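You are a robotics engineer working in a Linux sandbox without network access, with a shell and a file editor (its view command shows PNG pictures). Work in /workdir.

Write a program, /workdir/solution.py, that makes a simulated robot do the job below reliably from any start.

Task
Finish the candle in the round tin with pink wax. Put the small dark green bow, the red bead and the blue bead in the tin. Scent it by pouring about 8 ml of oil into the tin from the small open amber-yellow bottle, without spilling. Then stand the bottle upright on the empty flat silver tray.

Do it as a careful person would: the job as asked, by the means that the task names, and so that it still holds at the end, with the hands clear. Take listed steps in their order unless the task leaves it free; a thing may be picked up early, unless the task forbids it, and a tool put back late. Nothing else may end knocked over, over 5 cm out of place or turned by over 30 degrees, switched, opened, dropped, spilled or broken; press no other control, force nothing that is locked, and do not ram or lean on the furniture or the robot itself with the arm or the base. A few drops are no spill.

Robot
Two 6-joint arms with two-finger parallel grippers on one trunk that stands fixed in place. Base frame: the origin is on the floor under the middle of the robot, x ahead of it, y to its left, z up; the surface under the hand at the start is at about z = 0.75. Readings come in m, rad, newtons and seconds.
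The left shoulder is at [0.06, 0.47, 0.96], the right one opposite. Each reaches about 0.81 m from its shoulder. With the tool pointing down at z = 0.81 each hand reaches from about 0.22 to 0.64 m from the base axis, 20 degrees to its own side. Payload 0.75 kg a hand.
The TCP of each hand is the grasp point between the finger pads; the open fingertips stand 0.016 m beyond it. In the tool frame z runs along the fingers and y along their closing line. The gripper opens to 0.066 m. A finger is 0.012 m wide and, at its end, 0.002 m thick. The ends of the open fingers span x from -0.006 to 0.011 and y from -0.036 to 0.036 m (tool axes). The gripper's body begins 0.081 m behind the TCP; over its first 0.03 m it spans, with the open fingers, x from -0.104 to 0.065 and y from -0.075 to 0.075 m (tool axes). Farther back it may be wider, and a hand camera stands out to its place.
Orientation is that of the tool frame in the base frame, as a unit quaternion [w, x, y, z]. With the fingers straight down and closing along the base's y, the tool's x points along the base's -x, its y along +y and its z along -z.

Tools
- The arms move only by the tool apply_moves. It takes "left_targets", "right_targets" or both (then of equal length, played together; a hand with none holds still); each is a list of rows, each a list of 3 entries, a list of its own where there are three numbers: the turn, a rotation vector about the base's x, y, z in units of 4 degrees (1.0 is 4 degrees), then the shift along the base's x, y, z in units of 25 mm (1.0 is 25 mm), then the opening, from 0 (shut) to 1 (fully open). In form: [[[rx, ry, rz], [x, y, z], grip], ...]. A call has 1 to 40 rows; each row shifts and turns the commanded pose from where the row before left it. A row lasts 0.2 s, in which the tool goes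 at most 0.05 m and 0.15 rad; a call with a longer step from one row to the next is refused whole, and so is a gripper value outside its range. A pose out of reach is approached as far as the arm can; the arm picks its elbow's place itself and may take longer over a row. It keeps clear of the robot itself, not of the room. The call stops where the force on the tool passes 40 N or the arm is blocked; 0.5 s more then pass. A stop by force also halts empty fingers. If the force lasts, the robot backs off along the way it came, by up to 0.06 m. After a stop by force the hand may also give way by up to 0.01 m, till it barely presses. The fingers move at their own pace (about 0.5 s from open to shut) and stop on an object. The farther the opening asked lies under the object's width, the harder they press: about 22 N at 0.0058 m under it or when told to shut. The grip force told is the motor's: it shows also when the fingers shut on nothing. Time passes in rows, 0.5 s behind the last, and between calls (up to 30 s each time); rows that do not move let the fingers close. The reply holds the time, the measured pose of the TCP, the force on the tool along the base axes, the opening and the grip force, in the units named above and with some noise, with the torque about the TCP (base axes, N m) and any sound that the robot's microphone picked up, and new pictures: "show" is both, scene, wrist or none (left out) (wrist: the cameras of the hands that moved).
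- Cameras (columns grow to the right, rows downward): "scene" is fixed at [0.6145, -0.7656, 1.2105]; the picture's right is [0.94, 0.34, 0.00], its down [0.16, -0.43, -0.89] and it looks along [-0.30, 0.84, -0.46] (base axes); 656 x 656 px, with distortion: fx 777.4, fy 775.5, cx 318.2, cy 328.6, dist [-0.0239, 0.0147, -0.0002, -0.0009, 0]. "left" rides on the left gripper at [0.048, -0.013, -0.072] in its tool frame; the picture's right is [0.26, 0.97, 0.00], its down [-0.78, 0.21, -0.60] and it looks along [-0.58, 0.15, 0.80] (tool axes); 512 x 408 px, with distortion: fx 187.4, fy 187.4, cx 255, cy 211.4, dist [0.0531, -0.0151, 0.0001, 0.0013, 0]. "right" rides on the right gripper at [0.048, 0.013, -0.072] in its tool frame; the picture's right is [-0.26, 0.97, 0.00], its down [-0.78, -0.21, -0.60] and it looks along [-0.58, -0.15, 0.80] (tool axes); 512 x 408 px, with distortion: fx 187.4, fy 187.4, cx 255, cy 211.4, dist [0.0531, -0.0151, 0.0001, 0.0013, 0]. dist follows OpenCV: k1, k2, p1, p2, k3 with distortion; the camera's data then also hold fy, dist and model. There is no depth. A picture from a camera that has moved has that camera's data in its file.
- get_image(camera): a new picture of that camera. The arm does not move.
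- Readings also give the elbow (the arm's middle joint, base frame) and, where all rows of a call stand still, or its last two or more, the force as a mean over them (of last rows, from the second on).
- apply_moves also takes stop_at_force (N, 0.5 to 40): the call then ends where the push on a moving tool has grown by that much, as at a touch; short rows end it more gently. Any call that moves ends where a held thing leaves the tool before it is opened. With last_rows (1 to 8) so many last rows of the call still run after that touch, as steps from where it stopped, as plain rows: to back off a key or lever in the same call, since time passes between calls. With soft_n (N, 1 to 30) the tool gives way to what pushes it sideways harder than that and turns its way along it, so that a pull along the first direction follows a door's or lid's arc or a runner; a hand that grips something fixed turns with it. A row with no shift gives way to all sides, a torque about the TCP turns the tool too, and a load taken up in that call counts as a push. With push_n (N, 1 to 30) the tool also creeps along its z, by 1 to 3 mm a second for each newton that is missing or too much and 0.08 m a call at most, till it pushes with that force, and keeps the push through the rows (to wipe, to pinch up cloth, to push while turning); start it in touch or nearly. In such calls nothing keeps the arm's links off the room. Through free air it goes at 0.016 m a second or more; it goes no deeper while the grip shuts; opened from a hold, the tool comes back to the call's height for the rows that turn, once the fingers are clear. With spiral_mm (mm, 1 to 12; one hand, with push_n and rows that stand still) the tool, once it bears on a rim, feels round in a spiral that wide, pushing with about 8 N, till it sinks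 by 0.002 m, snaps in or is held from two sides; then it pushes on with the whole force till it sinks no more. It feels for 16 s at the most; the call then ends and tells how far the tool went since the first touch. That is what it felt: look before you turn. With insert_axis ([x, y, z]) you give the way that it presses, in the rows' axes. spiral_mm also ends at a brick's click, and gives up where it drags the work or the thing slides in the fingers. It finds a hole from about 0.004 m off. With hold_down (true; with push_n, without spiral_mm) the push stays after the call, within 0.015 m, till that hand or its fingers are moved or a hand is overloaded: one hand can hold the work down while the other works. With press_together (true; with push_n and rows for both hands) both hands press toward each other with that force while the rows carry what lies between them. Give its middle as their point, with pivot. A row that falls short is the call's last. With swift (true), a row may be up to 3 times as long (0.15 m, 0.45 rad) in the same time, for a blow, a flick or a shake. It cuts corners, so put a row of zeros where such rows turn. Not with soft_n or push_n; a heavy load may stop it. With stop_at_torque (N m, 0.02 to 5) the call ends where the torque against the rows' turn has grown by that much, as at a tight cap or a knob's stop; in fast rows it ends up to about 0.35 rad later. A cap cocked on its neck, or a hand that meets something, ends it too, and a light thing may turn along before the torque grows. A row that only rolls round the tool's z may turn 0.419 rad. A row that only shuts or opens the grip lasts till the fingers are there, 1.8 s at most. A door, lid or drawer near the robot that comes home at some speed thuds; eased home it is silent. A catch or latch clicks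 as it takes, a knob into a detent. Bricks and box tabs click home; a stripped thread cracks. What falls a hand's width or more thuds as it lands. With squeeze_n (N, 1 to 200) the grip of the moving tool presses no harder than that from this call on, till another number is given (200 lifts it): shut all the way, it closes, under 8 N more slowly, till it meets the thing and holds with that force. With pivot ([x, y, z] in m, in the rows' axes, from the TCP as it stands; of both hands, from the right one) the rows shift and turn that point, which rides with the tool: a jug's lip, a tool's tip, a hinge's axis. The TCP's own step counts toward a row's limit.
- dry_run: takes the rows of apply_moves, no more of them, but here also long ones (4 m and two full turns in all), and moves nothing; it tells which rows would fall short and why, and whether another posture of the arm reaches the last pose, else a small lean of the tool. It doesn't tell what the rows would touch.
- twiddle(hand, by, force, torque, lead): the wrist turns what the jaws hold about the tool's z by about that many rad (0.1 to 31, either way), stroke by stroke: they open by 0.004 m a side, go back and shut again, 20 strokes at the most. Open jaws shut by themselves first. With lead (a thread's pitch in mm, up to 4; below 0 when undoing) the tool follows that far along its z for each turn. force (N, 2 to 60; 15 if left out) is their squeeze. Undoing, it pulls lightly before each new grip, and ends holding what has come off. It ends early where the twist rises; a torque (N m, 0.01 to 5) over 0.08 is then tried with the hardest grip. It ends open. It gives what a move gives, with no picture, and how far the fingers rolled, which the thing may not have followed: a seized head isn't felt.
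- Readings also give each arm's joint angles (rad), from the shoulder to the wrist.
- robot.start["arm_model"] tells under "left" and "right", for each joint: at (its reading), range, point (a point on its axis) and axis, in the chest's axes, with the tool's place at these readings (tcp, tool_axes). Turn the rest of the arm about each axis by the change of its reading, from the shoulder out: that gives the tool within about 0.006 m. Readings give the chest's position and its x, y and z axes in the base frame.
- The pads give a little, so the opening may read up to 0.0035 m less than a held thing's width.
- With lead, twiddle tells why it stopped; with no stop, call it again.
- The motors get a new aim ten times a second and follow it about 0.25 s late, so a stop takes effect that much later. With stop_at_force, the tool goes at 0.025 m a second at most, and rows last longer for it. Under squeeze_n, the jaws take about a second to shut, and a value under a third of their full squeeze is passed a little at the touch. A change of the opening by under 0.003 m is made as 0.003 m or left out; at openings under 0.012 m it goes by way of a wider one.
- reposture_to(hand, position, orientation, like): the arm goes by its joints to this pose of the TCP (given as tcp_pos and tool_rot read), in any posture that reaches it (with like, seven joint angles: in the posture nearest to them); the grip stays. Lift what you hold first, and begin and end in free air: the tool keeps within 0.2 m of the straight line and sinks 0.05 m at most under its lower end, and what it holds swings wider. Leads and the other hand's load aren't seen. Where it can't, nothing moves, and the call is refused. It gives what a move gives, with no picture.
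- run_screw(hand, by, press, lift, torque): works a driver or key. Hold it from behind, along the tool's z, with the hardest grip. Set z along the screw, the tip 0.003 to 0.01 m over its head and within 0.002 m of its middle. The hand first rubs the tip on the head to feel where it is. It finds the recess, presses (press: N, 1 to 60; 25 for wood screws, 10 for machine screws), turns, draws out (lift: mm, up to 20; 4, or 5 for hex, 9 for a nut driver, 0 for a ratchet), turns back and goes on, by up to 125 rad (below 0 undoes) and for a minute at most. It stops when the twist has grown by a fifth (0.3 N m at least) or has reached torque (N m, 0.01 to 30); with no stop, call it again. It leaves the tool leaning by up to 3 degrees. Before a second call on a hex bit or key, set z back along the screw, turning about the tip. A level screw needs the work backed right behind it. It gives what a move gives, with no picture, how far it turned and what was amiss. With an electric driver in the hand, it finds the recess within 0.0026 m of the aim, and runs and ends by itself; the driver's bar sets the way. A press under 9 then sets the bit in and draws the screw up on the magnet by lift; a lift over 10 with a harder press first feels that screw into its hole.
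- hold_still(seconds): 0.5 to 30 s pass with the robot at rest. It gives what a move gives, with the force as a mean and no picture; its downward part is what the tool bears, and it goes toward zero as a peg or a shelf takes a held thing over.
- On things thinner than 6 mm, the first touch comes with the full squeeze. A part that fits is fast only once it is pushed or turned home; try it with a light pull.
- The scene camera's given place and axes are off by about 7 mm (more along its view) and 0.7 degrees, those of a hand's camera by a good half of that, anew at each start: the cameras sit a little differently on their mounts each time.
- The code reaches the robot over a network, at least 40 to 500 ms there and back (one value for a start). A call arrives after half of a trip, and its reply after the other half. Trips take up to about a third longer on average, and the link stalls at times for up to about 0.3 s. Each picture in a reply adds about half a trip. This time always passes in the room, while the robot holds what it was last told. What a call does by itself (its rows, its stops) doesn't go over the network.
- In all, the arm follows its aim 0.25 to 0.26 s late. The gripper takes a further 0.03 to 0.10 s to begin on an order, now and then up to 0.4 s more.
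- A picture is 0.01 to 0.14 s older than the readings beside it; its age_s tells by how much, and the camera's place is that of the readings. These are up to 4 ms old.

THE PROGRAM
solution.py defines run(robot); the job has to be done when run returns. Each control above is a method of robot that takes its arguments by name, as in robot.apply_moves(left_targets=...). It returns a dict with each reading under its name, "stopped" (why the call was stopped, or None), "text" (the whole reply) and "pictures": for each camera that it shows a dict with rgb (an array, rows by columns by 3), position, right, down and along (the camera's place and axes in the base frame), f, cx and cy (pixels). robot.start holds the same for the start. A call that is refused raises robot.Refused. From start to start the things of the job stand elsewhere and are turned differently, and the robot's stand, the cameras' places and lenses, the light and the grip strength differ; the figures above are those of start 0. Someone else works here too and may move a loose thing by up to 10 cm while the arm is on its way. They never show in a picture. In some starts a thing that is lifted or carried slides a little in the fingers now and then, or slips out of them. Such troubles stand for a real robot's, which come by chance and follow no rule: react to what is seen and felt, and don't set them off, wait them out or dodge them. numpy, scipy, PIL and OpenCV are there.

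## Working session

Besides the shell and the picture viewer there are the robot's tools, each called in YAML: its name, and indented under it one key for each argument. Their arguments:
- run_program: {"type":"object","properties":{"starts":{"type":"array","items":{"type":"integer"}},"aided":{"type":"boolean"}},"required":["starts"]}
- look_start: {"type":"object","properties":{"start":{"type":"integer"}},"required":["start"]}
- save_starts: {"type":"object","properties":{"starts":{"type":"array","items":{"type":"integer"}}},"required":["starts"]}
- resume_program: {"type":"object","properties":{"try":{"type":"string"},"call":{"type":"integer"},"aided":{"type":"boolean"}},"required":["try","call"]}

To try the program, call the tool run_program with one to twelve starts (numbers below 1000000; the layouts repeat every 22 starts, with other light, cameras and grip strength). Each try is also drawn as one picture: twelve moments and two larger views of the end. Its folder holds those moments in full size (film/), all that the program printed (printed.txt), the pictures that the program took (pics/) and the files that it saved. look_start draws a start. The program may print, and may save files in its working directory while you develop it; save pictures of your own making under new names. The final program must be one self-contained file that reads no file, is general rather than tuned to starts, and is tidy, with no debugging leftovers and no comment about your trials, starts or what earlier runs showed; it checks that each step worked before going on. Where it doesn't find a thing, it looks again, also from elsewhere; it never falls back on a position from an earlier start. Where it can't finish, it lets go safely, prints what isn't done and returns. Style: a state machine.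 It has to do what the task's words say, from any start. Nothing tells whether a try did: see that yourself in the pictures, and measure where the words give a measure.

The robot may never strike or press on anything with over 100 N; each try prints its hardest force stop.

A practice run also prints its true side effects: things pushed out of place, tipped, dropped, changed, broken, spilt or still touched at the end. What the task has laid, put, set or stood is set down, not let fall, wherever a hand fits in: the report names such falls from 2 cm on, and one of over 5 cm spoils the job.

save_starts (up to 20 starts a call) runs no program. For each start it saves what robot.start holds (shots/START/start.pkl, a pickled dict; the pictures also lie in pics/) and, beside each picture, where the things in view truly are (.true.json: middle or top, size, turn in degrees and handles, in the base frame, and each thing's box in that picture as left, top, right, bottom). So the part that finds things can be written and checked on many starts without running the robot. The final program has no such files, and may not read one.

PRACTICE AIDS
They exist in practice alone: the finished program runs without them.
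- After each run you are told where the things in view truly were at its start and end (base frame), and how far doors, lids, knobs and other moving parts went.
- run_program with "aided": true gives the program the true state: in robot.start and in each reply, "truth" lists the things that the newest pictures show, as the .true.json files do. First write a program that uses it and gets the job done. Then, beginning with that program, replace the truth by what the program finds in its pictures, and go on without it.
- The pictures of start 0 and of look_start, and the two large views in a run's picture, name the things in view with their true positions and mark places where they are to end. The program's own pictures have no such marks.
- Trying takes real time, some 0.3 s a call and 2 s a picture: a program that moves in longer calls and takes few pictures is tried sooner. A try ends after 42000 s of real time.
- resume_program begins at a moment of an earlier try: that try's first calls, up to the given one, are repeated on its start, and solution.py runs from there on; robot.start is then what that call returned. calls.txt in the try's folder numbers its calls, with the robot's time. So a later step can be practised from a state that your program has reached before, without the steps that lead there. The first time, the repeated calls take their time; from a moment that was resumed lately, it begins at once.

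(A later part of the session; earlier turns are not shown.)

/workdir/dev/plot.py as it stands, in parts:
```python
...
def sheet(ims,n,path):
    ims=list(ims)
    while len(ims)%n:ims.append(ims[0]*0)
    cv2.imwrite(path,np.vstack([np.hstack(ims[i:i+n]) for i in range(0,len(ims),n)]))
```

run_program:
  starts: [0]

```text
start 0: the program ran to its end; ended at 207 s after 150 calls; force stops 0; side effects: none; picture: runs/005_start0/film.png
truly, at the start (base frame, m): green resin bow middle [0.488, -0.269, 0.752], turned -41.0 degrees; candle tin middle [0.537, -0.193, 0.763], turned 66.0 degrees; red glass bead middle [0.297, -0.093, 0.757], turned 19.0 degrees; blue glass bead middle [0.529, -0.322, 0.757], turned 5.0 degrees; yellow fragrance oil bottle middle [0.405, -0.031, 0.783], turned -56.0 degrees; cooling tray middle [0.412, 0.181, 0.756], turned 102.0 degrees; white glass bead middle [0.48, -0.31, 0.757], turned -90.0 degrees; yellow fragrance oil bottle cap middle [0.36, -0.09, 0.757], turned -90.0 degrees; tweezers leaf middle [0.655, -0.399, 0.755], turned to -0.0 degrees (shut 6.0, open 0.0); steel tweezers middle [0.668, -0.408, 0.754], turned 1.0 degrees; hot plate dial middle [0.625, -0.021, 0.778], turned to 0.0 degrees (shut 0.0, open 243.0); steel stirring spoon middle [0.678, 0.011, 0.858], turned 28.0 degrees; steel melting pot middle [0.669, 0.029, 0.85], turned -97.0 degrees; hot plate middle [0.71, 0.016, 0.785], turned -91.0 degrees; blue socket button middle [0.676, 0.242, 0.781], slid to -0.0 (shut 0.0, open 0.003)
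truly, at the end (base frame, m): green resin bow middle [0.488, -0.269, 0.752], turned -41.0 degrees; candle tin middle [0.537, -0.193, 0.763], turned 66.0 degrees; red glass bead middle [0.297, -0.093, 0.757], turned 19.0 degrees; blue glass bead middle [0.529, -0.322, 0.757], turned 5.0 degrees; yellow fragrance oil bottle middle [0.405, -0.031, 0.783], turned -56.0 degrees; cooling tray middle [0.412, 0.181, 0.756], turned 102.0 degrees; yellow fragrance oil bottle cap middle [0.36, -0.09, 0.757], turned -90.0 degrees; white glass bead middle [0.48, -0.31, 0.757], turned -90.0 degrees; hot plate dial middle [0.625, -0.021, 0.778], turned to 0.0 degrees (shut 0.0, open 243.0); steel stirring spoon middle [0.678, 0.011, 0.858], turned 28.0 degrees; tweezers leaf middle [0.655, -0.399, 0.755], turned to -0.0 degrees (shut 6.0, open 0.0); steel melting pot middle [0.669, 0.029, 0.85], turned -97.0 degrees; hot plate middle [0.71, 0.016, 0.785], turned -91.0 degrees; silicone heart mould middle [0.806, -0.204, 0.766], turned -86.0 degrees; blue socket button middle [0.676, 0.242, 0.781], slid to -0.0 (shut 0.0, open 0.003)
truly, parts that move: tweezers leaf turns from 6 (shut) to 0 (open) degrees: -0 at the start, -0 to -0 on the way, -0 at the end; hot plate dial turns from 0 (shut) to 243 (open) degrees: 0 at the start, 0 to 0 on the way, 0 at the end; blue socket button slides from 0 (shut) to 3 (open) mm: -0 at the start, -0 to -0 on the way, -0 at the end
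```

```bash
cd /workdir; cat runs/005_start0/out.txt
```

```text
j 1 60:51 70:62 60:62 50:47 40:40 30:31 20:22 10:11 0:-0 -10:-7 -20:-22 -10:-17 0:-5 10:4 20:15 30:23 40:35 [  5.2   6.5 -10.1  -8.6   0.3   7.1]
j 2 60:44 70:56 60:58 50:57 40:58 30:57 20:47 10:34 0:26 -10:15 -20:9 -10:9 0:9 10:8 20:8 30:16 40:24 [  5.   16.3 -11.3 -16.    9.   16.1]
j 3 60:64 70:76 60:74 50:69 40:61 30:43 20:36 10:30 0:27 -10:12 -20:7 -10:4 0:8 10:14 20:29 30:41 40:48 [  3.1 -14.9  -8.4 -16.5   8.6  18.1]
j 4 60:64 70:77 60:72 50:61 40:56 30:40 20:35 10:20 0:19 -10:3 -20:-2 -10:-5 0:8 10:21 20:34 30:36 40:52 [  3.8  -9.9 -13.9 -11.9   6.5  14.2]
j 5 60:48 70:63 60:58 50:49 40:41 30:33 20:24 10:9 0:-5 -10:-12 -20:-21 -10:-16 0:-7 10:-8 20:5 30:18 40:36 [  3.5  -7.4 -12.5  -7.9   3.9  10.7]
j 6 60:42 70:57 60:51 50:47 40:32 30:24 20:11 10:5 0:-1 -10:-13 -20:-25 -10:-25 0:-24 10:-13 20:8 30:11 40:28 [  3.1  -4.2 -11.  -10.9   6.2  11.9]
[  3.2 -29.7 -18.3   2.5  14.   -3.2] [  2.8 -28.7 -17.2   3.7  13.3  -3.7] [-5.2 -9.  -9.2  9.4  4.8 -8.2] [-1.4  0.7 -6.9] [1.2, 1.0, -2.1]
[  6.2   8.1   4.8 -14.5 -14.    8.4] [  6.6   7.8   3.5 -17.  -13.6  12. ] [  8.8 -13.9  -0.8 -19.2 -15.6  16.2] [-2.5 -2.  -6. ] [5.9, 4.1, 0.1]
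[  9.2 -26.5   0.  -15.5   3.7  18.4] [  8.4 -26.3  -0.  -13.2   2.7  16.6] [  5.5  -7.1  -7.5 -12.3   5.3  14.9] [-1.2 -1.2 -5.9] [1.6, 2.0, -1.9]
[  0.3   7.5 -13.4 -12.1   3.3  14.1] [  0.2   7.7 -13.2 -11.2   4.7  13.4] [ 4.2 -9.8 -8.7 -2.4  9.1  5. ] [-0.2 -1.7 -7.6] [9.7, 2.9, 2.7]
[  5.7 -17.6  -8.    9.8  12.4   0.7] [  5.  -17.5  -8.5   9.1  11.1   0.2] [  0.   -2.3 -14.2  -0.    5.7  -6.1] [-3.  -2.  -5.2] [-7.0, -3.6, -3.7]
[  9.3  -2.5 -12.1 -21.8  -4.3  15.4] [  9.3  -2.1  -8.6 -21.9  -4.3  17.8] [  4.3 -15.1  -7.8 -17.1   4.   15.8] [-1.1 -0.4 -9.9] [5.1, 3.3, -1.1]
[  6.2  14.1   0.9 -25.5  -0.3  26. ] [  6.9  13.5  -3.1 -20.5   0.3  23.6] [ 10.6  -2.5  -7.8 -20.6   5.1  23.8] [-1.4 -2.5 -3.5] [8.7, 2.6, 0.8]
[  6.2 -28.7 -24.3  -8.8  11.5  17. ] [  4.2 -28.1 -22.8  -5.1  12.3  10.5] [  3.2 -17.4  -9.9  -8.7   9.   11.1] [ -0.2  -1.4 -11.9] [12.1, 6.3, 0.7]
[  3.6   7.1   6.8 -23.5 -12.5  19.7] [  5.5   6.7   6.3 -22.9 -13.2  21.2] [  9.   -8.2   0.3 -22.  -11.   22.4] [-3.2 -1.5 -4.2] [-0.1, 0.8, -0.3]
[ 10.  -37.5  -2.9 -18.9 -21.8  21.8] [  8.5 -36.4  -0.1 -19.4 -21.3  21.3] [  6.3 -16.3   1.7 -21.5 -15.7  16.3] [-1.4 -0.6 -8.8] [5.0, 1.6, -0.4]
[  6.1  -6.3 -28.2 -11.   16.1   9.7] [  5.8  -6.  -27.6 -10.5  16.8  11.2] [  1.4  -5.  -21.8  -7.1  10.3   6.5] [ -3.1  -1.4 -10.2] [6.6, 3.7, 0.5]
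[ -6.3  18.4 -15.2   9.8  15.8  -9.1] [ -5.2  18.2 -15.7  10.   13.9  -8. ] [ -0.5  -0.4 -22.2   4.2   7.   -3.6] [-5.3 -2.2 -6.8] [-9.8, -3.5, -2.7]
[ 1.7  0.8 -7.1 12.5  7.7 -5.7] [ 0.3  0.1 -9.6 13.5  7.9 -9.7] [ -2.1  -6.1 -15.9  16.    3.3 -15.7] [-4.  -3.6 -7.4] [-0.7, -1.2, -1.7]
[  5.4 -23.4 -10.7   3.5   7.8  -6.9] [  5.  -20.2 -13.8   0.1  11.7  -1.3] [  1.1  -5.3 -18.6   6.2  11.1  -4.6] [-2.4 -3.7 -8. ] [-0.6, -1.3, -4.0]
```

```bash
cd /workdir; cat > dev/arm0.py <<'E'
import math,pickle
import numpy as np
from scipy.spatial.transform import Rotation
def turn(v): return Rotation.from_rotvec(v).as_matrix()
def turn_of(R): return Rotation.from_matrix(R).as_rotvec()
def rot_y(a): c,s=math.cos(a),math.sin(a);return np.array([[c,0,s],[0,1,0],[-s,0,c]])
def rot_z(a): c,s=math.cos(a),math.sin(a);return np.array([[c,-s,0],[s,c,0],[0,0,1]])
def tool_axes(heading,lean,roll=0.): return rot_z(heading)@rot_y(math.pi-lean)@rot_z(roll)
def wrap(a): return (a+math.pi)%(2*math.pi)-math.pi
SLACK=np.array([2.5,18,9,5,5,7])*1e-3
class Arm:
    def __init__(s,robot,side,log):
        s.robot,s.side,s.log=robot,side,log
        s.shoulder=np.array([.06,.47 if side=='left' else -.47,.96]);m=-1 if side=='left' else 1
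        s.sign=np.array([m,1,1,m,1,m]);s.off=np.zeros(6);s.grip=1.
        s.read(robot.start);s.aim=s.q.copy();s.play=np.zeros(6)
    def fk(s,q):
        R=rot_z(q[0])@rot_y(q[1]);p=s.shoulder+R@[.0596,0,.3];R=R@rot_y(q[2]);p=p+.3*R[:,2];R=R@rot_z(q[3])@rot_y(q[4])@rot_z(q[5])
        return p+.1997*R[:,2],R
    def ik(s,p,R,near=None):
        w=p-.1997*R[:,2]-s.shoulder;a=math.hypot(.0596,.3);b=.3;d=np.linalg.norm(w);b0=math.atan2(.0596,.3)
        c=(d*d-a*a-b*b)/(2*a*b)
        if abs(c)>1:return None
        e=math.acos(c);q1=math.atan2(w[1],w[0]);q2=math.atan2(math.hypot(w[0],w[1]),w[2])-math.atan2(b*math.sin(e),a+b*c)-b0;q3=e+b0
        W=(rot_z(q1)@rot_y(q2+q3)).T@R
        q=np.array([q1,q2,q3,math.atan2(W[1,2],W[0,2]),math.acos(np.clip(W[2,2],-1,1)),math.atan2(W[2,1],-W[2,0])])
        if near is not None:
            q[[3,5]]=near[[3,5]]+wrap(q[[3,5]]-near[[3,5]])
        return q
    def read(s,r):
        s.r=r;k=s.side+'_';w,x,y,z=r[k+'tool_rot'];p=np.array(r[k+'tcp_pos']);R=Rotation.from_quat([x,y,z,w]).as_matrix()
        s.q=np.array(r[k+'joint angles'])[[0,1,3,4,5,6]]*s.sign
        p0,R0=s.fk(s.q);p1,R1=s.fk(s.q+s.off);s.p=p+p1-p0;s.R=R1@R0.T@R;s.w=r[k+'gripper_width']
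    def run(s,aims,tag='',**kw):
        rows=[];p,R=s.fk(s.aim);q0=s.q;a0=s.aim
        for q in aims:
            p2,R2=s.fk(q);rows.append([list(np.degrees(turn_of(R2@R.T))/4),list((p2-p)/.025),s.grip]);p,R=p2,R2
        s.aim=np.array(aims[-1])
        while rows:
            k=dict(kw)
            if len(rows)>40:k.pop('show',None)
            r=s.robot.apply_moves(**{s.side+'_targets':rows[:40]},**k);rows=rows[40:]
        s.read(r);s.play=np.clip(s.play+s.aim-a0-(s.q-q0),-SLACK,SLACK)
        big=np.abs(s.q-q0)>.015;s.play[big]=(np.sign(s.q-q0)*SLACK)[big]
        s.log.append(dict(tag=tag,side=s.side,r=r,p=s.p,R=s.R,q=s.q,aim=s.aim))
        return r
    def joints(s,q,step=.06,gain=1.,**kw):
        e=q-s.off-s.q;act=np.abs(e)>np.array([1,1,1.5,4,3,6])*1e-3
        d=np.where(act,gain*e+np.sign(e)*SLACK-s.play,-s.play*.5);n=int(np.abs(d).max()/step)+1
        return s.run([s.aim+d*(i+1)/n for i in range(n)],**kw)
    def line(s,p,R=None,v=.01,**kw):
        R=s.R if R is None else R;a=turn_of(R@s.R.T);n=int(max(np.linalg.norm(p-s.p)/v,np.linalg.norm(a)/.06))+1
        qs=[s.q+s.off]
        for i in range(n):qs.append(s.ik(s.p+(p-s.p)*(i+1)/n,turn(a*(i+1)/n)@s.R,qs[-1]))
        base=s.aim-s.play-qs[0]
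        return s.run([base+qs[i+1]+SLACK*np.clip((qs[i+1]-qs[max(0,i-2)])/.003,-1,1) for i in range(n)],**kw)
    def settle(s,p,R=None,tol=.001,n=8,f=None):
        R=s.R if R is None else R;o=[]
        for i in range(n):
            o.append(round(np.linalg.norm(p-s.p)*1e3,1))
            if np.linalg.norm(p-s.p)<tol:break
            if np.linalg.norm(turn_of(R@s.R.T))<.02:R=s.R
            s.joints(s.ik(p,R,s.q),gain=.85)
        if f:print('settle',o,((s.p-p)*1e3).round(1),file=f)
    def hold(s,n=1,**kw): return s.run([s.aim]*n,**kw)
E
cat > solution.py <<'E'
import sys,os
sys.path.insert(0,'/workdir/dev')
from arm0 import *
np.set_printoptions(precision=3,suppress=True,linewidth=190)
def run(robot):
    f=open('out.txt','w',buffering=1);log=[]
    A=Arm(robot,'right',log);A.off=np.array([-.032,-.007,.005,.082,.009,.032])
    T={t['name']:np.array(t['centre']) for t in robot.start['truth']}
    B=T['yellow fragrance oil bottle'];tin=T['candle tin']
    lean=math.radians(55);R=tool_axes(math.radians(52+30),lean);g=np.array([B[0],B[1],.75+.04])
    p=g-R[:,2]*.06+[0,0,.02];q=A.ik(p+[0,0,.06],R);print(q,file=f)
    A.joints(q);A.line(p,R);A.settle(p,R,f=f);A.hold(show='both')
    p=g-R[:,2]*.04;A.line(p,R);A.settle(p,R,f=f);A.hold(show='both')
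    A.line(g,R,v=.005);A.settle(g,R,f=f);A.hold(show='both')
    A.grip=0;r=A.hold(6,show='both',squeeze_n=15);print('w',A.w,r['right_grasp_force'],file=f)
    ax=A.R.T@[0,0,1.];lipc=A.R.T@(np.array([B[0],B[1],.817])-A.p)
    A.line(g+[0,0,.06],R,show='both')
    def pose(roll,h=0.03):
        Rr=tool_axes(math.radians(30+32),lean,roll);b=Rr@ax;low=-(np.array([0,0,1.])-b*b[2]);low/=np.linalg.norm(low)+1e-9
        lip=Rr@lipc+.0145*low;d=b*[1,1,0];d/=np.linalg.norm(d)+1e-9
        return np.array([tin[0],tin[1],.776+h])-.008*d-lip,Rr,math.degrees(math.acos(b[2]))
    p,Rr,_=pose(math.radians(100));print(A.ik(p,Rr),file=f)
    sg=-1 if abs(A.ik(p,tool_axes(math.radians(62),lean))[5]-2)<abs(A.ik(p,tool_axes(math.radians(62),lean))[5]+2) else 1
    p,Rr,_=pose(sg*math.radians(100))
    A.line(p+[0,0,.03],tool_axes(math.radians(62),lean),show='both')
    for roll in [30,60,75,85,90,94,98,102,106,110,114,118,122,126]:
        p2,Rr,th=pose(sg*math.radians(roll))
        if roll<=75:A.line(p+[0,0,.03*(75-roll)/75],Rr);A.settle(p+[0,0,.03*(75-roll)/75],Rr,f=f,tol=.002)
        else:
            q=A.q+A.off;q[5]=A.ik(p,Rr,q)[5];A.joints(q,step=.02,show='wrist')
        r=A.hold(8,show='both',tag=f'roll{roll}');print(roll,th,math.degrees(math.acos((A.R@ax)[2])),A.p,A.q,A.w,[t for t in r['truth'] if t['name'] in('yellow fragrance oil bottle','candle tin')],[l for l in r['text'].split('\n') if 'sound' in l or 'hear' in l],file=f)
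    A.line(p+[0,0,.03],tool_axes(math.radians(62),lean),show='both')
    A.hold(5,show='both')
    A.line(g+[0,0,.06],R);A.line(g+[0,0,.004],R,show='both');A.settle(g,R,f=f,n=3);A.grip=1;A.hold(4,show='both');A.line(g-R[:,2]*.06,R,show='both')
    pickle.dump(log,open('log.pkl','wb'))
E
```

```text
(no output)
```

run_program:
  starts: [22]
  aided: true

```text
start 22: the program ran to its end; ended at 138 s after 66 calls; force stops 0; side effects: none; picture: runs/006_start22/film.png
truly, at the start (base frame, m): green resin bow middle [0.488, -0.269, 0.752], turned -41.0 degrees; candle tin middle [0.537, -0.193, 0.763], turned 66.0 degrees; red glass bead middle [0.297, -0.093, 0.757], turned 19.0 degrees; blue glass bead middle [0.529, -0.322, 0.757], turned 5.0 degrees; yellow fragrance oil bottle middle [0.405, -0.031, 0.783], turned -56.0 degrees; cooling tray middle [0.412, 0.181, 0.756], turned 102.0 degrees; yellow fragrance oil bottle cap middle [0.36, -0.09, 0.757], turned -90.0 degrees; white glass bead middle [0.48, -0.31, 0.757], turned -90.0 degrees; hot plate dial middle [0.625, -0.021, 0.778], turned to 0.0 degrees (shut 0.0, open 243.0); tweezers leaf middle [0.655, -0.399, 0.755], turned to -0.0 degrees (shut 6.0, open 0.0); steel stirring spoon middle [0.678, 0.011, 0.858], turned 28.0 degrees; steel tweezers middle [0.668, -0.408, 0.754], turned 1.0 degrees; steel melting pot middle [0.669, 0.029, 0.85], turned -97.0 degrees; hot plate middle [0.71, 0.016, 0.785], turned -91.0 degrees; blue socket button middle [0.676, 0.242, 0.781], slid to -0.0 (shut 0.0, open 0.003); hot plate plug middle [0.712, 0.22, 0.791], turned -95.0 degrees
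truly, at the end (base frame, m): green resin bow middle [0.488, -0.269, 0.752], turned -41.0 degrees; candle tin middle [0.537, -0.193, 0.763], turned 66.0 degrees; red glass bead middle [0.297, -0.093, 0.757], turned 19.0 degrees; blue glass bead middle [0.529, -0.322, 0.757], turned 5.0 degrees; yellow fragrance oil bottle middle [0.404, -0.036, 0.783], turned -58.0 degrees; cooling tray middle [0.412, 0.181, 0.756], turned 102.0 degrees; yellow fragrance oil bottle cap middle [0.36, -0.09, 0.757], turned -90.0 degrees; hot plate dial middle [0.625, -0.021, 0.778], turned to 0.0 degrees (shut 0.0, open 243.0); white glass bead middle [0.48, -0.31, 0.757], turned -90.0 degrees; steel stirring spoon middle [0.678, 0.011, 0.858], turned 28.0 degrees; steel melting pot middle [0.669, 0.029, 0.85], turned -97.0 degrees; hot plate middle [0.71, 0.016, 0.785], turned -91.0 degrees; tweezers leaf middle [0.655, -0.399, 0.755], turned to -0.0 degrees (shut 6.0, open 0.0); steel tweezers middle [0.668, -0.408, 0.754], turned 1.0 degrees; blue socket button middle [0.676, 0.242, 0.781], slid to -0.0 (shut 0.0, open 0.003); silicone heart mould middle [0.806, -0.204, 0.766], turned -86.0 degrees
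truly, parts that move: hot plate dial turns from 0 (shut) to 243 (open) degrees: 0 at the start, 0 to 0 on the way, 0 at the end; tweezers leaf turns from 6 (shut) to 0 (open) degrees: -0 at the start, -0 to -0 on the way, -0 at the end; blue socket button slides from 0 (shut) to 3 (open) mm: -0 at the start, -0 to -0 on the way, -0 at the end; yellow socket button slides from 0 (shut) to 3 (open) mm: -0 at the start, -0 to -0 on the way, -0 at the end
```

```bash
cd /workdir; cut -c1-420 runs/006_start22/out.txt; ls runs/006_start22/pics/*right.png | xargs -n1 basename | tr '\n' ' '
```

```text
[ 0.627  0.372  1.923  1.481  0.634 -1.997]
settle [np.float64(1.3), np.float64(1.0)] [ 0.4  0.5 -0.8]
settle [np.float64(3.6), np.float64(1.2), np.float64(1.1), np.float64(1.0)] [-0.5  0.8 -0.2]
settle [np.float64(3.8), np.float64(1.0)] [0.9 0.1 0.3]
w 0.0328 14.1
[ 0.408  0.655  1.811  1.839  0.559 -0.569]
settle [np.float64(12.2), np.float64(6.0), np.float64(1.5)] [1.5 0.3 0. ]
30 24.23770786294499 24.675862059975014 [ 0.521 -0.16   0.832] [ 0.44   0.618  1.805  1.677  0.539 -1.723] 0.0328 [{'name': 'candle tin', 'centre': [0.537, -0.193, 0.763], 'size': [0.058, 0.056, 0.026], 'yaw': 66.0, 'tilt': 0, 'foot_top_z': [0.75, 0.776]}, {'name': 'yellow fragrance oil bottle', 'centre': [0.518, -0.158, 0.825], 'size': [0.035, 0.035, 0.067], 'yaw': -95.0, 'tilt': 25, 'foot_top_z': [0.785, 0.866]}] [
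settle [np.float64(3.9), np.float64(3.0), np.float64(6.1), np.float64(4.2), np.float64(4.2), np.float64(2.1), np.float64(2.3), np.float64(3.1)] [ 0.3 -0.1  1.2]
60 48.159483093655474 47.90501436646463 [ 0.52  -0.161  0.82 ] [ 0.442  0.641  1.806  1.709  0.532 -1.243] 0.0328 [{'name': 'candle tin', 'centre': [0.537, -0.193, 0.763], 'size': [0.058, 0.056, 0.026], 'yaw': 66.0, 'tilt': 0, 'foot_top_z': [0.75, 0.776]}, {'name': 'yellow fragrance oil bottle', 'centre': [0.515, -0.156, 0.815], 'size': [0.035, 0.035, 0.067], 'yaw': -119.0, 'tilt': 48, 'foot_top_z': [0.776, 0.854]}] 
settle [np.float64(5.4), np.float64(2.2), np.float64(4.0), np.float64(1.6)] [-0.  -0.1 -1.6]
75 59.65568203131302 58.78001163365468 [ 0.52  -0.159  0.812] [ 0.445  0.663  1.81   1.777  0.543 -1.068] 0.0328 [{'name': 'candle tin', 'centre': [0.537, -0.193, 0.763], 'size': [0.058, 0.056, 0.026], 'yaw': 66.0, 'tilt': 0, 'foot_top_z': [0.75, 0.776]}, {'name': 'yellow fragrance oil bottle', 'centre': [0.514, -0.154, 0.808], 'size': [0.035, 0.035, 0.067], 'yaw': -131.0, 'tilt': 59, 'foot_top_z': [0.772, 0.845]}] [
85 67.0565300437282 67.47395970814867 [ 0.518 -0.158  0.812] [ 0.449  0.66   1.81   1.766  0.538 -0.848] 0.0326 [{'name': 'candle tin', 'centre': [0.537, -0.193, 0.763], 'size': [0.058, 0.056, 0.026], 'yaw': 66.0, 'tilt': 0, 'foot_top_z': [0.75, 0.776]}, {'name': 'yellow fragrance oil bottle', 'centre': [0.513, -0.152, 0.809], 'size': [0.035, 0.035, 0.067], 'yaw': -140.0, 'tilt': 68, 'foot_top_z': [0.777, 0.841]}] []
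90 70.6583646754891 70.3937175852884 [ 0.518 -0.159  0.812] [ 0.449  0.66   1.812  1.77   0.532 -0.777] 0.0326 [{'name': 'candle tin', 'centre': [0.537, -0.193, 0.763], 'size': [0.058, 0.056, 0.026], 'yaw': 66.0, 'tilt': 0, 'foot_top_z': [0.75, 0.776]}, {'name': 'yellow fragrance oil bottle', 'centre': [0.513, -0.152, 0.809], 'size': [0.035, 0.035, 0.067], 'yaw': -143.0, 'tilt': 71, 'foot_top_z': [0.779, 0.84]}] []
94 73.48546209780527 73.2148659244106 [ 0.518 -0.159  0.811] [ 0.45   0.658  1.813  1.77   0.529 -0.702] 0.0326 [{'name': 'candle tin', 'centre': [0.537, -0.193, 0.763], 'size': [0.058, 0.056, 0.026], 'yaw': 66.0, 'tilt': 0, 'foot_top_z': [0.75, 0.776]}, {'name': 'yellow fragrance oil bottle', 'centre': [0.513, -0.152, 0.809], 'size': [0.035, 0.035, 0.067], 'yaw': -147.0, 'tilt': 73, 'foot_top_z': [0.781, 0.838]}] []
98 76.25941696403599 75.90584787741606 [ 0.518 -0.159  0.81 ] [ 0.452  0.658  1.813  1.765  0.524 -0.621] 0.0326 [{'name': 'candle tin', 'centre': [0.537, -0.193, 0.763], 'size': [0.058, 0.056, 0.026], 'yaw': 66.0, 'tilt': 0, 'foot_top_z': [0.75, 0.776]}, {'name': 'yellow fragrance oil bottle', 'centre': [0.513, -0.152, 0.809], 'size': [0.035, 0.035, 0.067], 'yaw': -150.0, 'tilt': 76, 'foot_top_z': [0.782, 0.836]}] [
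102 78.9753860294095 77.9872630101762 [ 0.518 -0.159  0.81 ] [ 0.452  0.656  1.813  1.761  0.522 -0.564] 0.0326 [{'name': 'candle tin', 'centre': [0.537, -0.193, 0.763], 'size': [0.058, 0.056, 0.026], 'yaw': 66.0, 'tilt': 0, 'foot_top_z': [0.75, 0.776]}, {'name': 'yellow fragrance oil bottle', 'centre': [0.513, -0.152, 0.809], 'size': [0.035, 0.035, 0.067], 'yaw': -152.0, 'tilt': 78, 'foot_top_z': [0.784, 0.835]}] []
106 81.62812049828577 80.55732190310601 [ 0.516 -0.159  0.81 ] [ 0.454  0.656  1.813  1.745  0.518 -0.478] 0.0326 [{'name': 'candle tin', 'centre': [0.537, -0.193, 0.763], 'size': [0.058, 0.056, 0.026], 'yaw': 66.0, 'tilt': 0, 'foot_top_z': [0.75, 0.776]}, {'name': 'yellow fragrance oil bottle', 'centre': [0.511, -0.152, 0.809], 'size': [0.035, 0.035, 0.067], 'yaw': -154.0, 'tilt': 81, 'foot_top_z': [0.785, 0.832]}] 
110 84.21194021270362 82.23591816639963 [ 0.518 -0.159  0.81 ] [ 0.456  0.656  1.815  1.766  0.517 -0.449] 0.0326 [{'name': 'candle tin', 'centre': [0.537, -0.193, 0.763], 'size': [0.058, 0.056, 0.026], 'yaw': 66.0, 'tilt': 0, 'foot_top_z': [0.75, 0.776]}, {'name': 'yellow fragrance oil bottle', 'centre': [0.513, -0.151, 0.81], 'size': [0.035, 0.035, 0.067], 'yaw': -156.0, 'tilt': 82, 'foot_top_z': [0.788, 0.832]}] [
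114 86.72071113993077 85.15528736664125 [ 0.516 -0.159  0.809] [ 0.457  0.654  1.815  1.758  0.51  -0.351] 0.0326 [{'name': 'candle tin', 'centre': [0.537, -0.193, 0.763], 'size': [0.058, 0.056, 0.026], 'yaw': 66.0, 'tilt': 0, 'foot_top_z': [0.75, 0.776]}, {'name': 'yellow fragrance oil bottle', 'centre': [0.512, -0.151, 0.809], 'size': [0.035, 0.035, 0.067], 'yaw': -159.0, 'tilt': 85, 'foot_top_z': [0.789, 0.829]}] 
118 89.14782813498122 87.12637800453938 [ 0.515 -0.159  0.809] [ 0.459  0.654  1.815  1.74   0.506 -0.269] 0.0326 [{'name': 'candle tin', 'centre': [0.537, -0.193, 0.763], 'size': [0.058, 0.056, 0.026], 'yaw': 66.0, 'tilt': 0, 'foot_top_z': [0.75, 0.776]}, {'name': 'yellow fragrance oil bottle', 'centre': [0.511, -0.151, 0.809], 'size': [0.035, 0.035, 0.067], 'yaw': -161.0, 'tilt': 87, 'foot_top_z': [0.789, 0.828]}] 
122 91.48620545953425 89.0529627024586 [ 0.515 -0.159  0.809] [ 0.459  0.653  1.815  1.738  0.506 -0.211] 0.0326 [{'name': 'candle tin', 'centre': [0.537, -0.193, 0.763], 'size': [0.058, 0.056, 0.026], 'yaw': 66.0, 'tilt': 0, 'foot_top_z': [0.75, 0.776]}, {'name': 'yellow fragrance oil bottle', 'centre': [0.511, -0.151, 0.809], 'size': [0.035, 0.035, 0.067], 'yaw': -163.0, 'tilt': 89, 'foot_top_z': [0.79, 0.828]}] []
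126 93.7282780760381 90.91550762813014 [ 0.515 -0.158  0.809] [ 0.459  0.653  1.815  1.738  0.506 -0.15 ] 0.0326 [{'name': 'candle tin', 'centre': [0.537, -0.193, 0.763], 'size': [0.058, 0.056, 0.026], 'yaw': 66.0, 'tilt': 0, 'foot_top_z': [0.75, 0.776]}, {'name': 'yellow fragrance oil bottle', 'centre': [0.512, -0.15, 0.81], 'size': [0.035, 0.035, 0.067], 'yaw': -165.0, 'tilt': 91, 'foot_top_z': [0.79, 0.83]}] []
settle [np.float64(4.8), np.float64(4.4), np.float64(4.1)] [ 1.3 -2.9 -3. ]
000_right.png 006_right.png 011_right.png 014_right.png 015_right.png 016_right.png 017_right.png 021_right.png 033_right.png 039_right.png 040_right.png 041_right.png 042_right.png 043_right.png 044_right.png 045_right.png 046_right.png 047_right.png 048_right.png 049_right.png 050_right.png 051_right.png 052_right.png 053_right.png 054_right.png 055_right.png 056_right.png 057_right.png 058_right.png 059_right.png 060_right.png 061_right.png 062_right.png 063_right.png 065_right.png 069_right.png 070_right.png 
```

```bash
cd /workdir; python3 -c "
import cv2,numpy as np,sys
sys.path.insert(0,'dev')
from plot import *
ims=[]
for n in [11,14,15,16,21,33,39,41,43,45,47,49,51,53,55,57,59,61,63,70]:
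    im=cv2.imread(f'runs/006_start22/pics/{n:03d}_right.png')[20:330,110:420].copy();cv2.putText(im,str(n),(4,20),0,.7,(255,255,255),2);ims.append(im)
sheet(ims,5,'viz/a.png')"
```

```text
(no output)
```

View /workdir/viz/a.png

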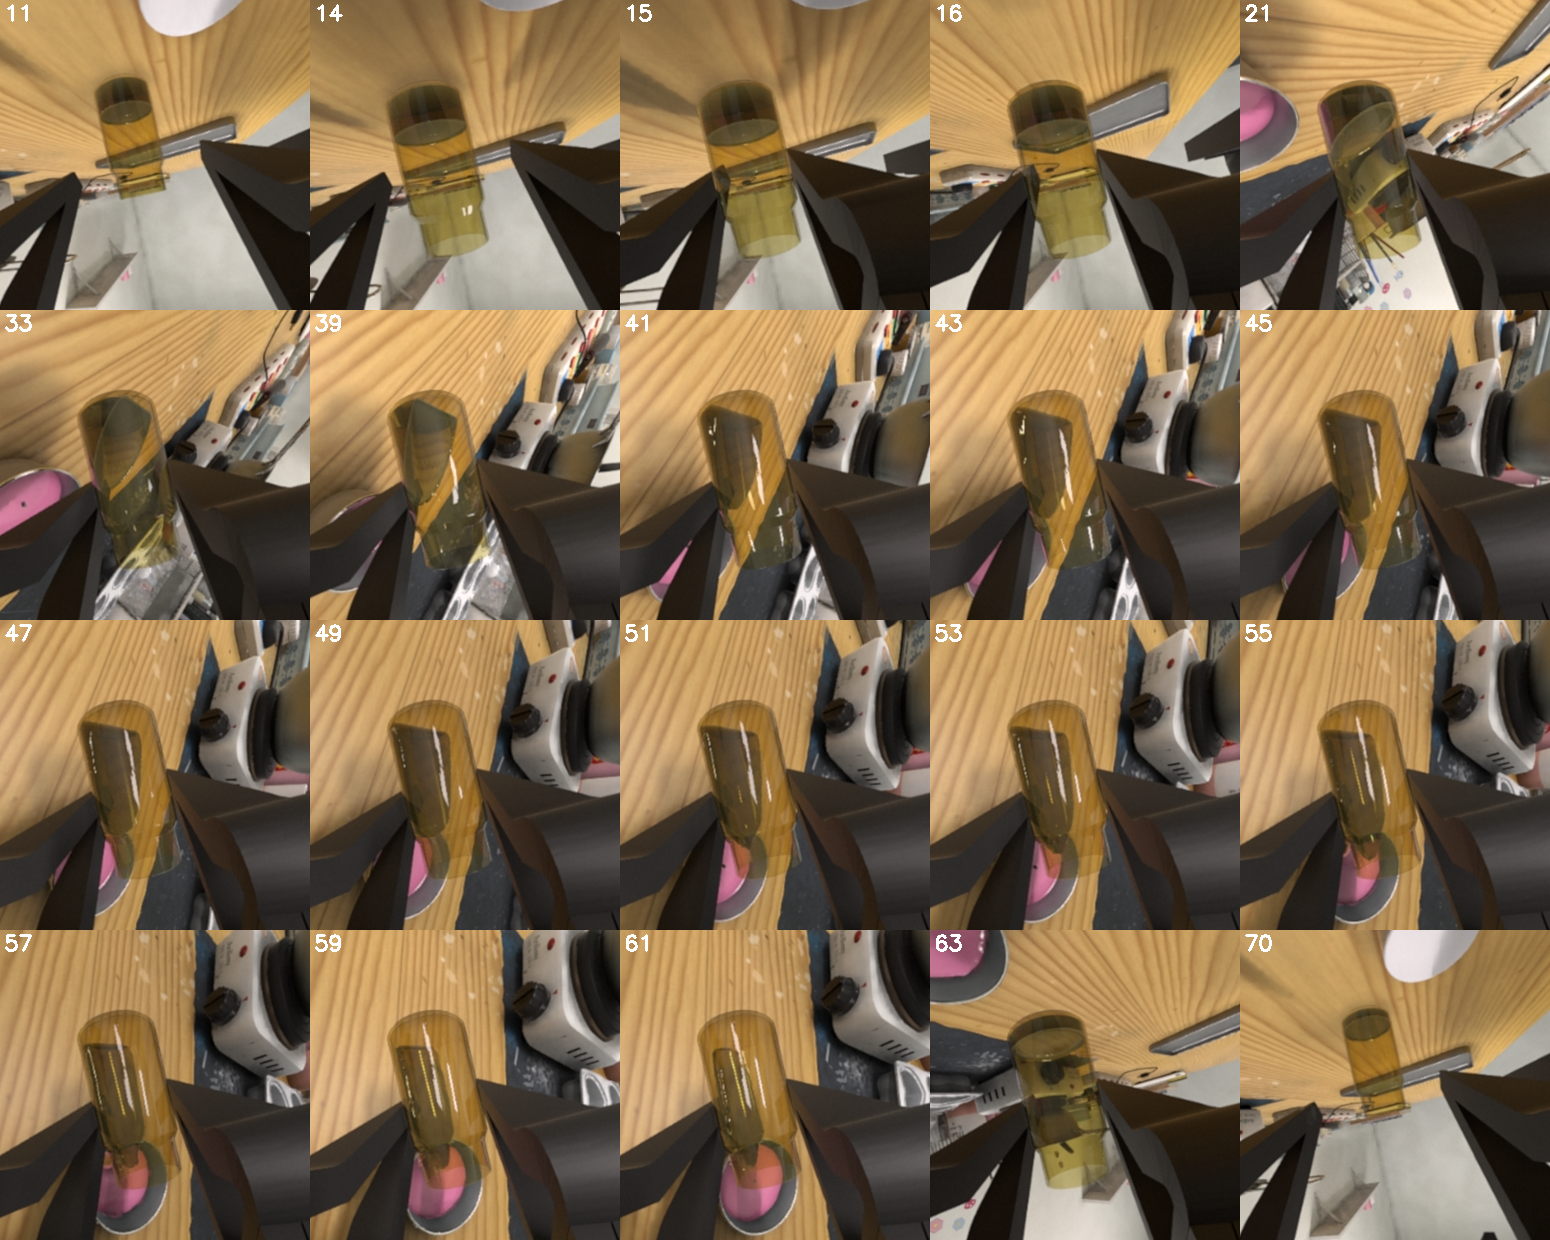

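```bash
cd /workdir; python3 -c "
import cv2,numpy as np,sys
sys.path.insert(0,'dev')
from plot import *
ims=[]
for n in [39,43,45,47,49,51,53,55,57,59,61,63]:
    im=cv2.imread(f'runs/006_start22/pics/{n:03d}_scene.png')[310:480,340:530].copy();im=cv2.resize(im,None,fx=2,fy=2,interpolation=cv2.INTER_CUBIC);cv2.putText(im,str(n),(4,20),0,.7,(255,255,255),2);ims.append(im)
sheet(ims,4,'viz/a.png')
ims=[cv2.resize(cv2.imread(f'runs/006_start22/pics/{n:03d}_right.png')[80:300,170:320],None,fx=3.4,fy=3.4,interpolation=cv2.INTER_CUBIC) for n in [14,16,63]]
sheet(ims,3,'viz/b.png')"
```

```text
(no output)
```

View /workdir/viz/a.png

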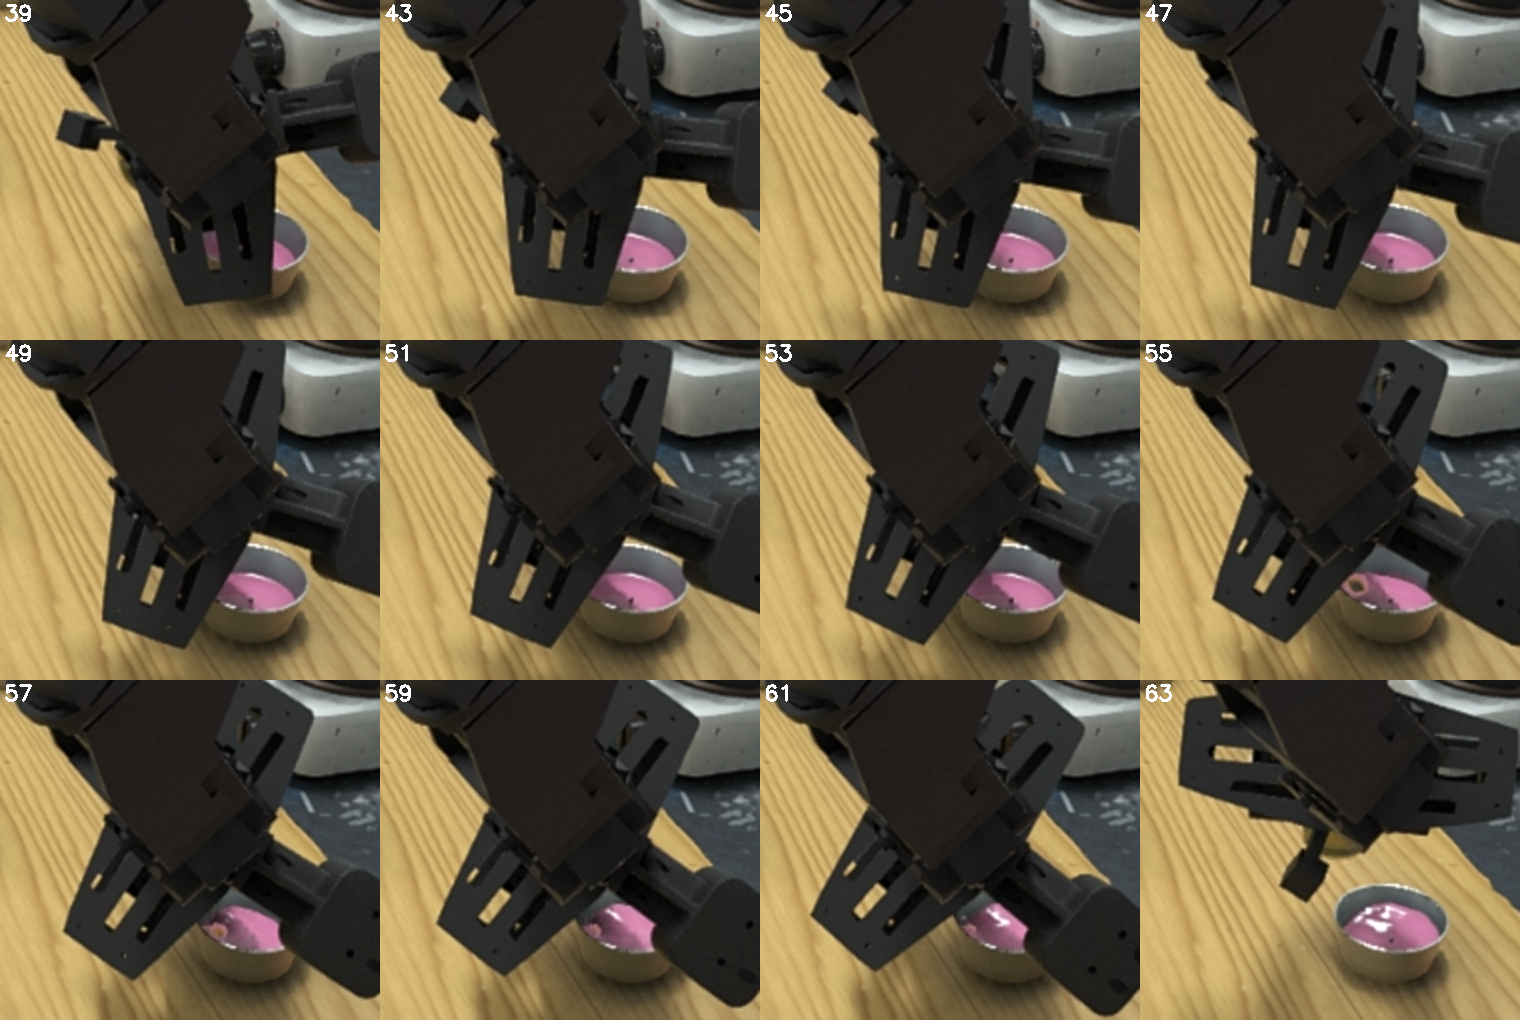

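View /workdir/viz/b.png

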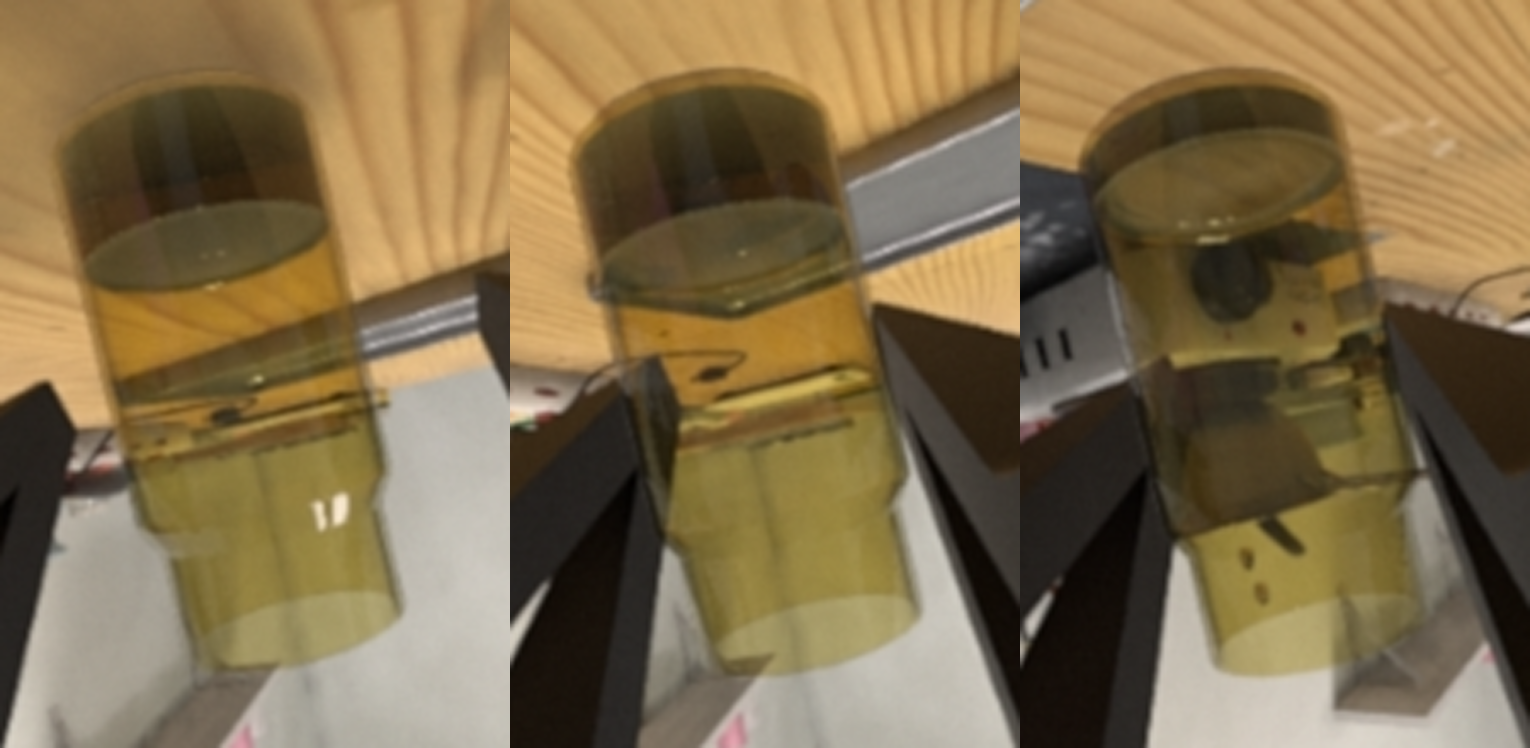

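```bash
cd /workdir; python3 -c "
import cv2,numpy as np,sys,pickle
sys.path.insert(0,'dev')
from plot import *
out=[]
for side in ['right','left']:
    A=np.array([cv2.imread(f'shots/{s}/pics/000_{side}.png') for s in range(40)])
    out.append(np.hstack([np.median(A,0),np.clip((A[0]/255.)**.5*255,0,255)]).astype(np.uint8))
cv2.imwrite('viz/b.png',np.vstack(out))
im=cv2.imread('runs/003_start0/pics/025_right.png');im2=cv2.imread('runs/003_start0/pics/007_right.png');im3=cv2.imread('runs/003_start0/pics/005_right.png')
g=lambda im:cv2.resize((np.clip(im/255.*1.3,0,1)**.5*255).astype(np.uint8)[145:275,130:390],None,fx=5,fy=5,interpolation=cv2.INTER_CUBIC)
cv2.imwrite('viz/a.png',np.vstack([g(im),g(im3)]))
"
```

```text
(no output)
```

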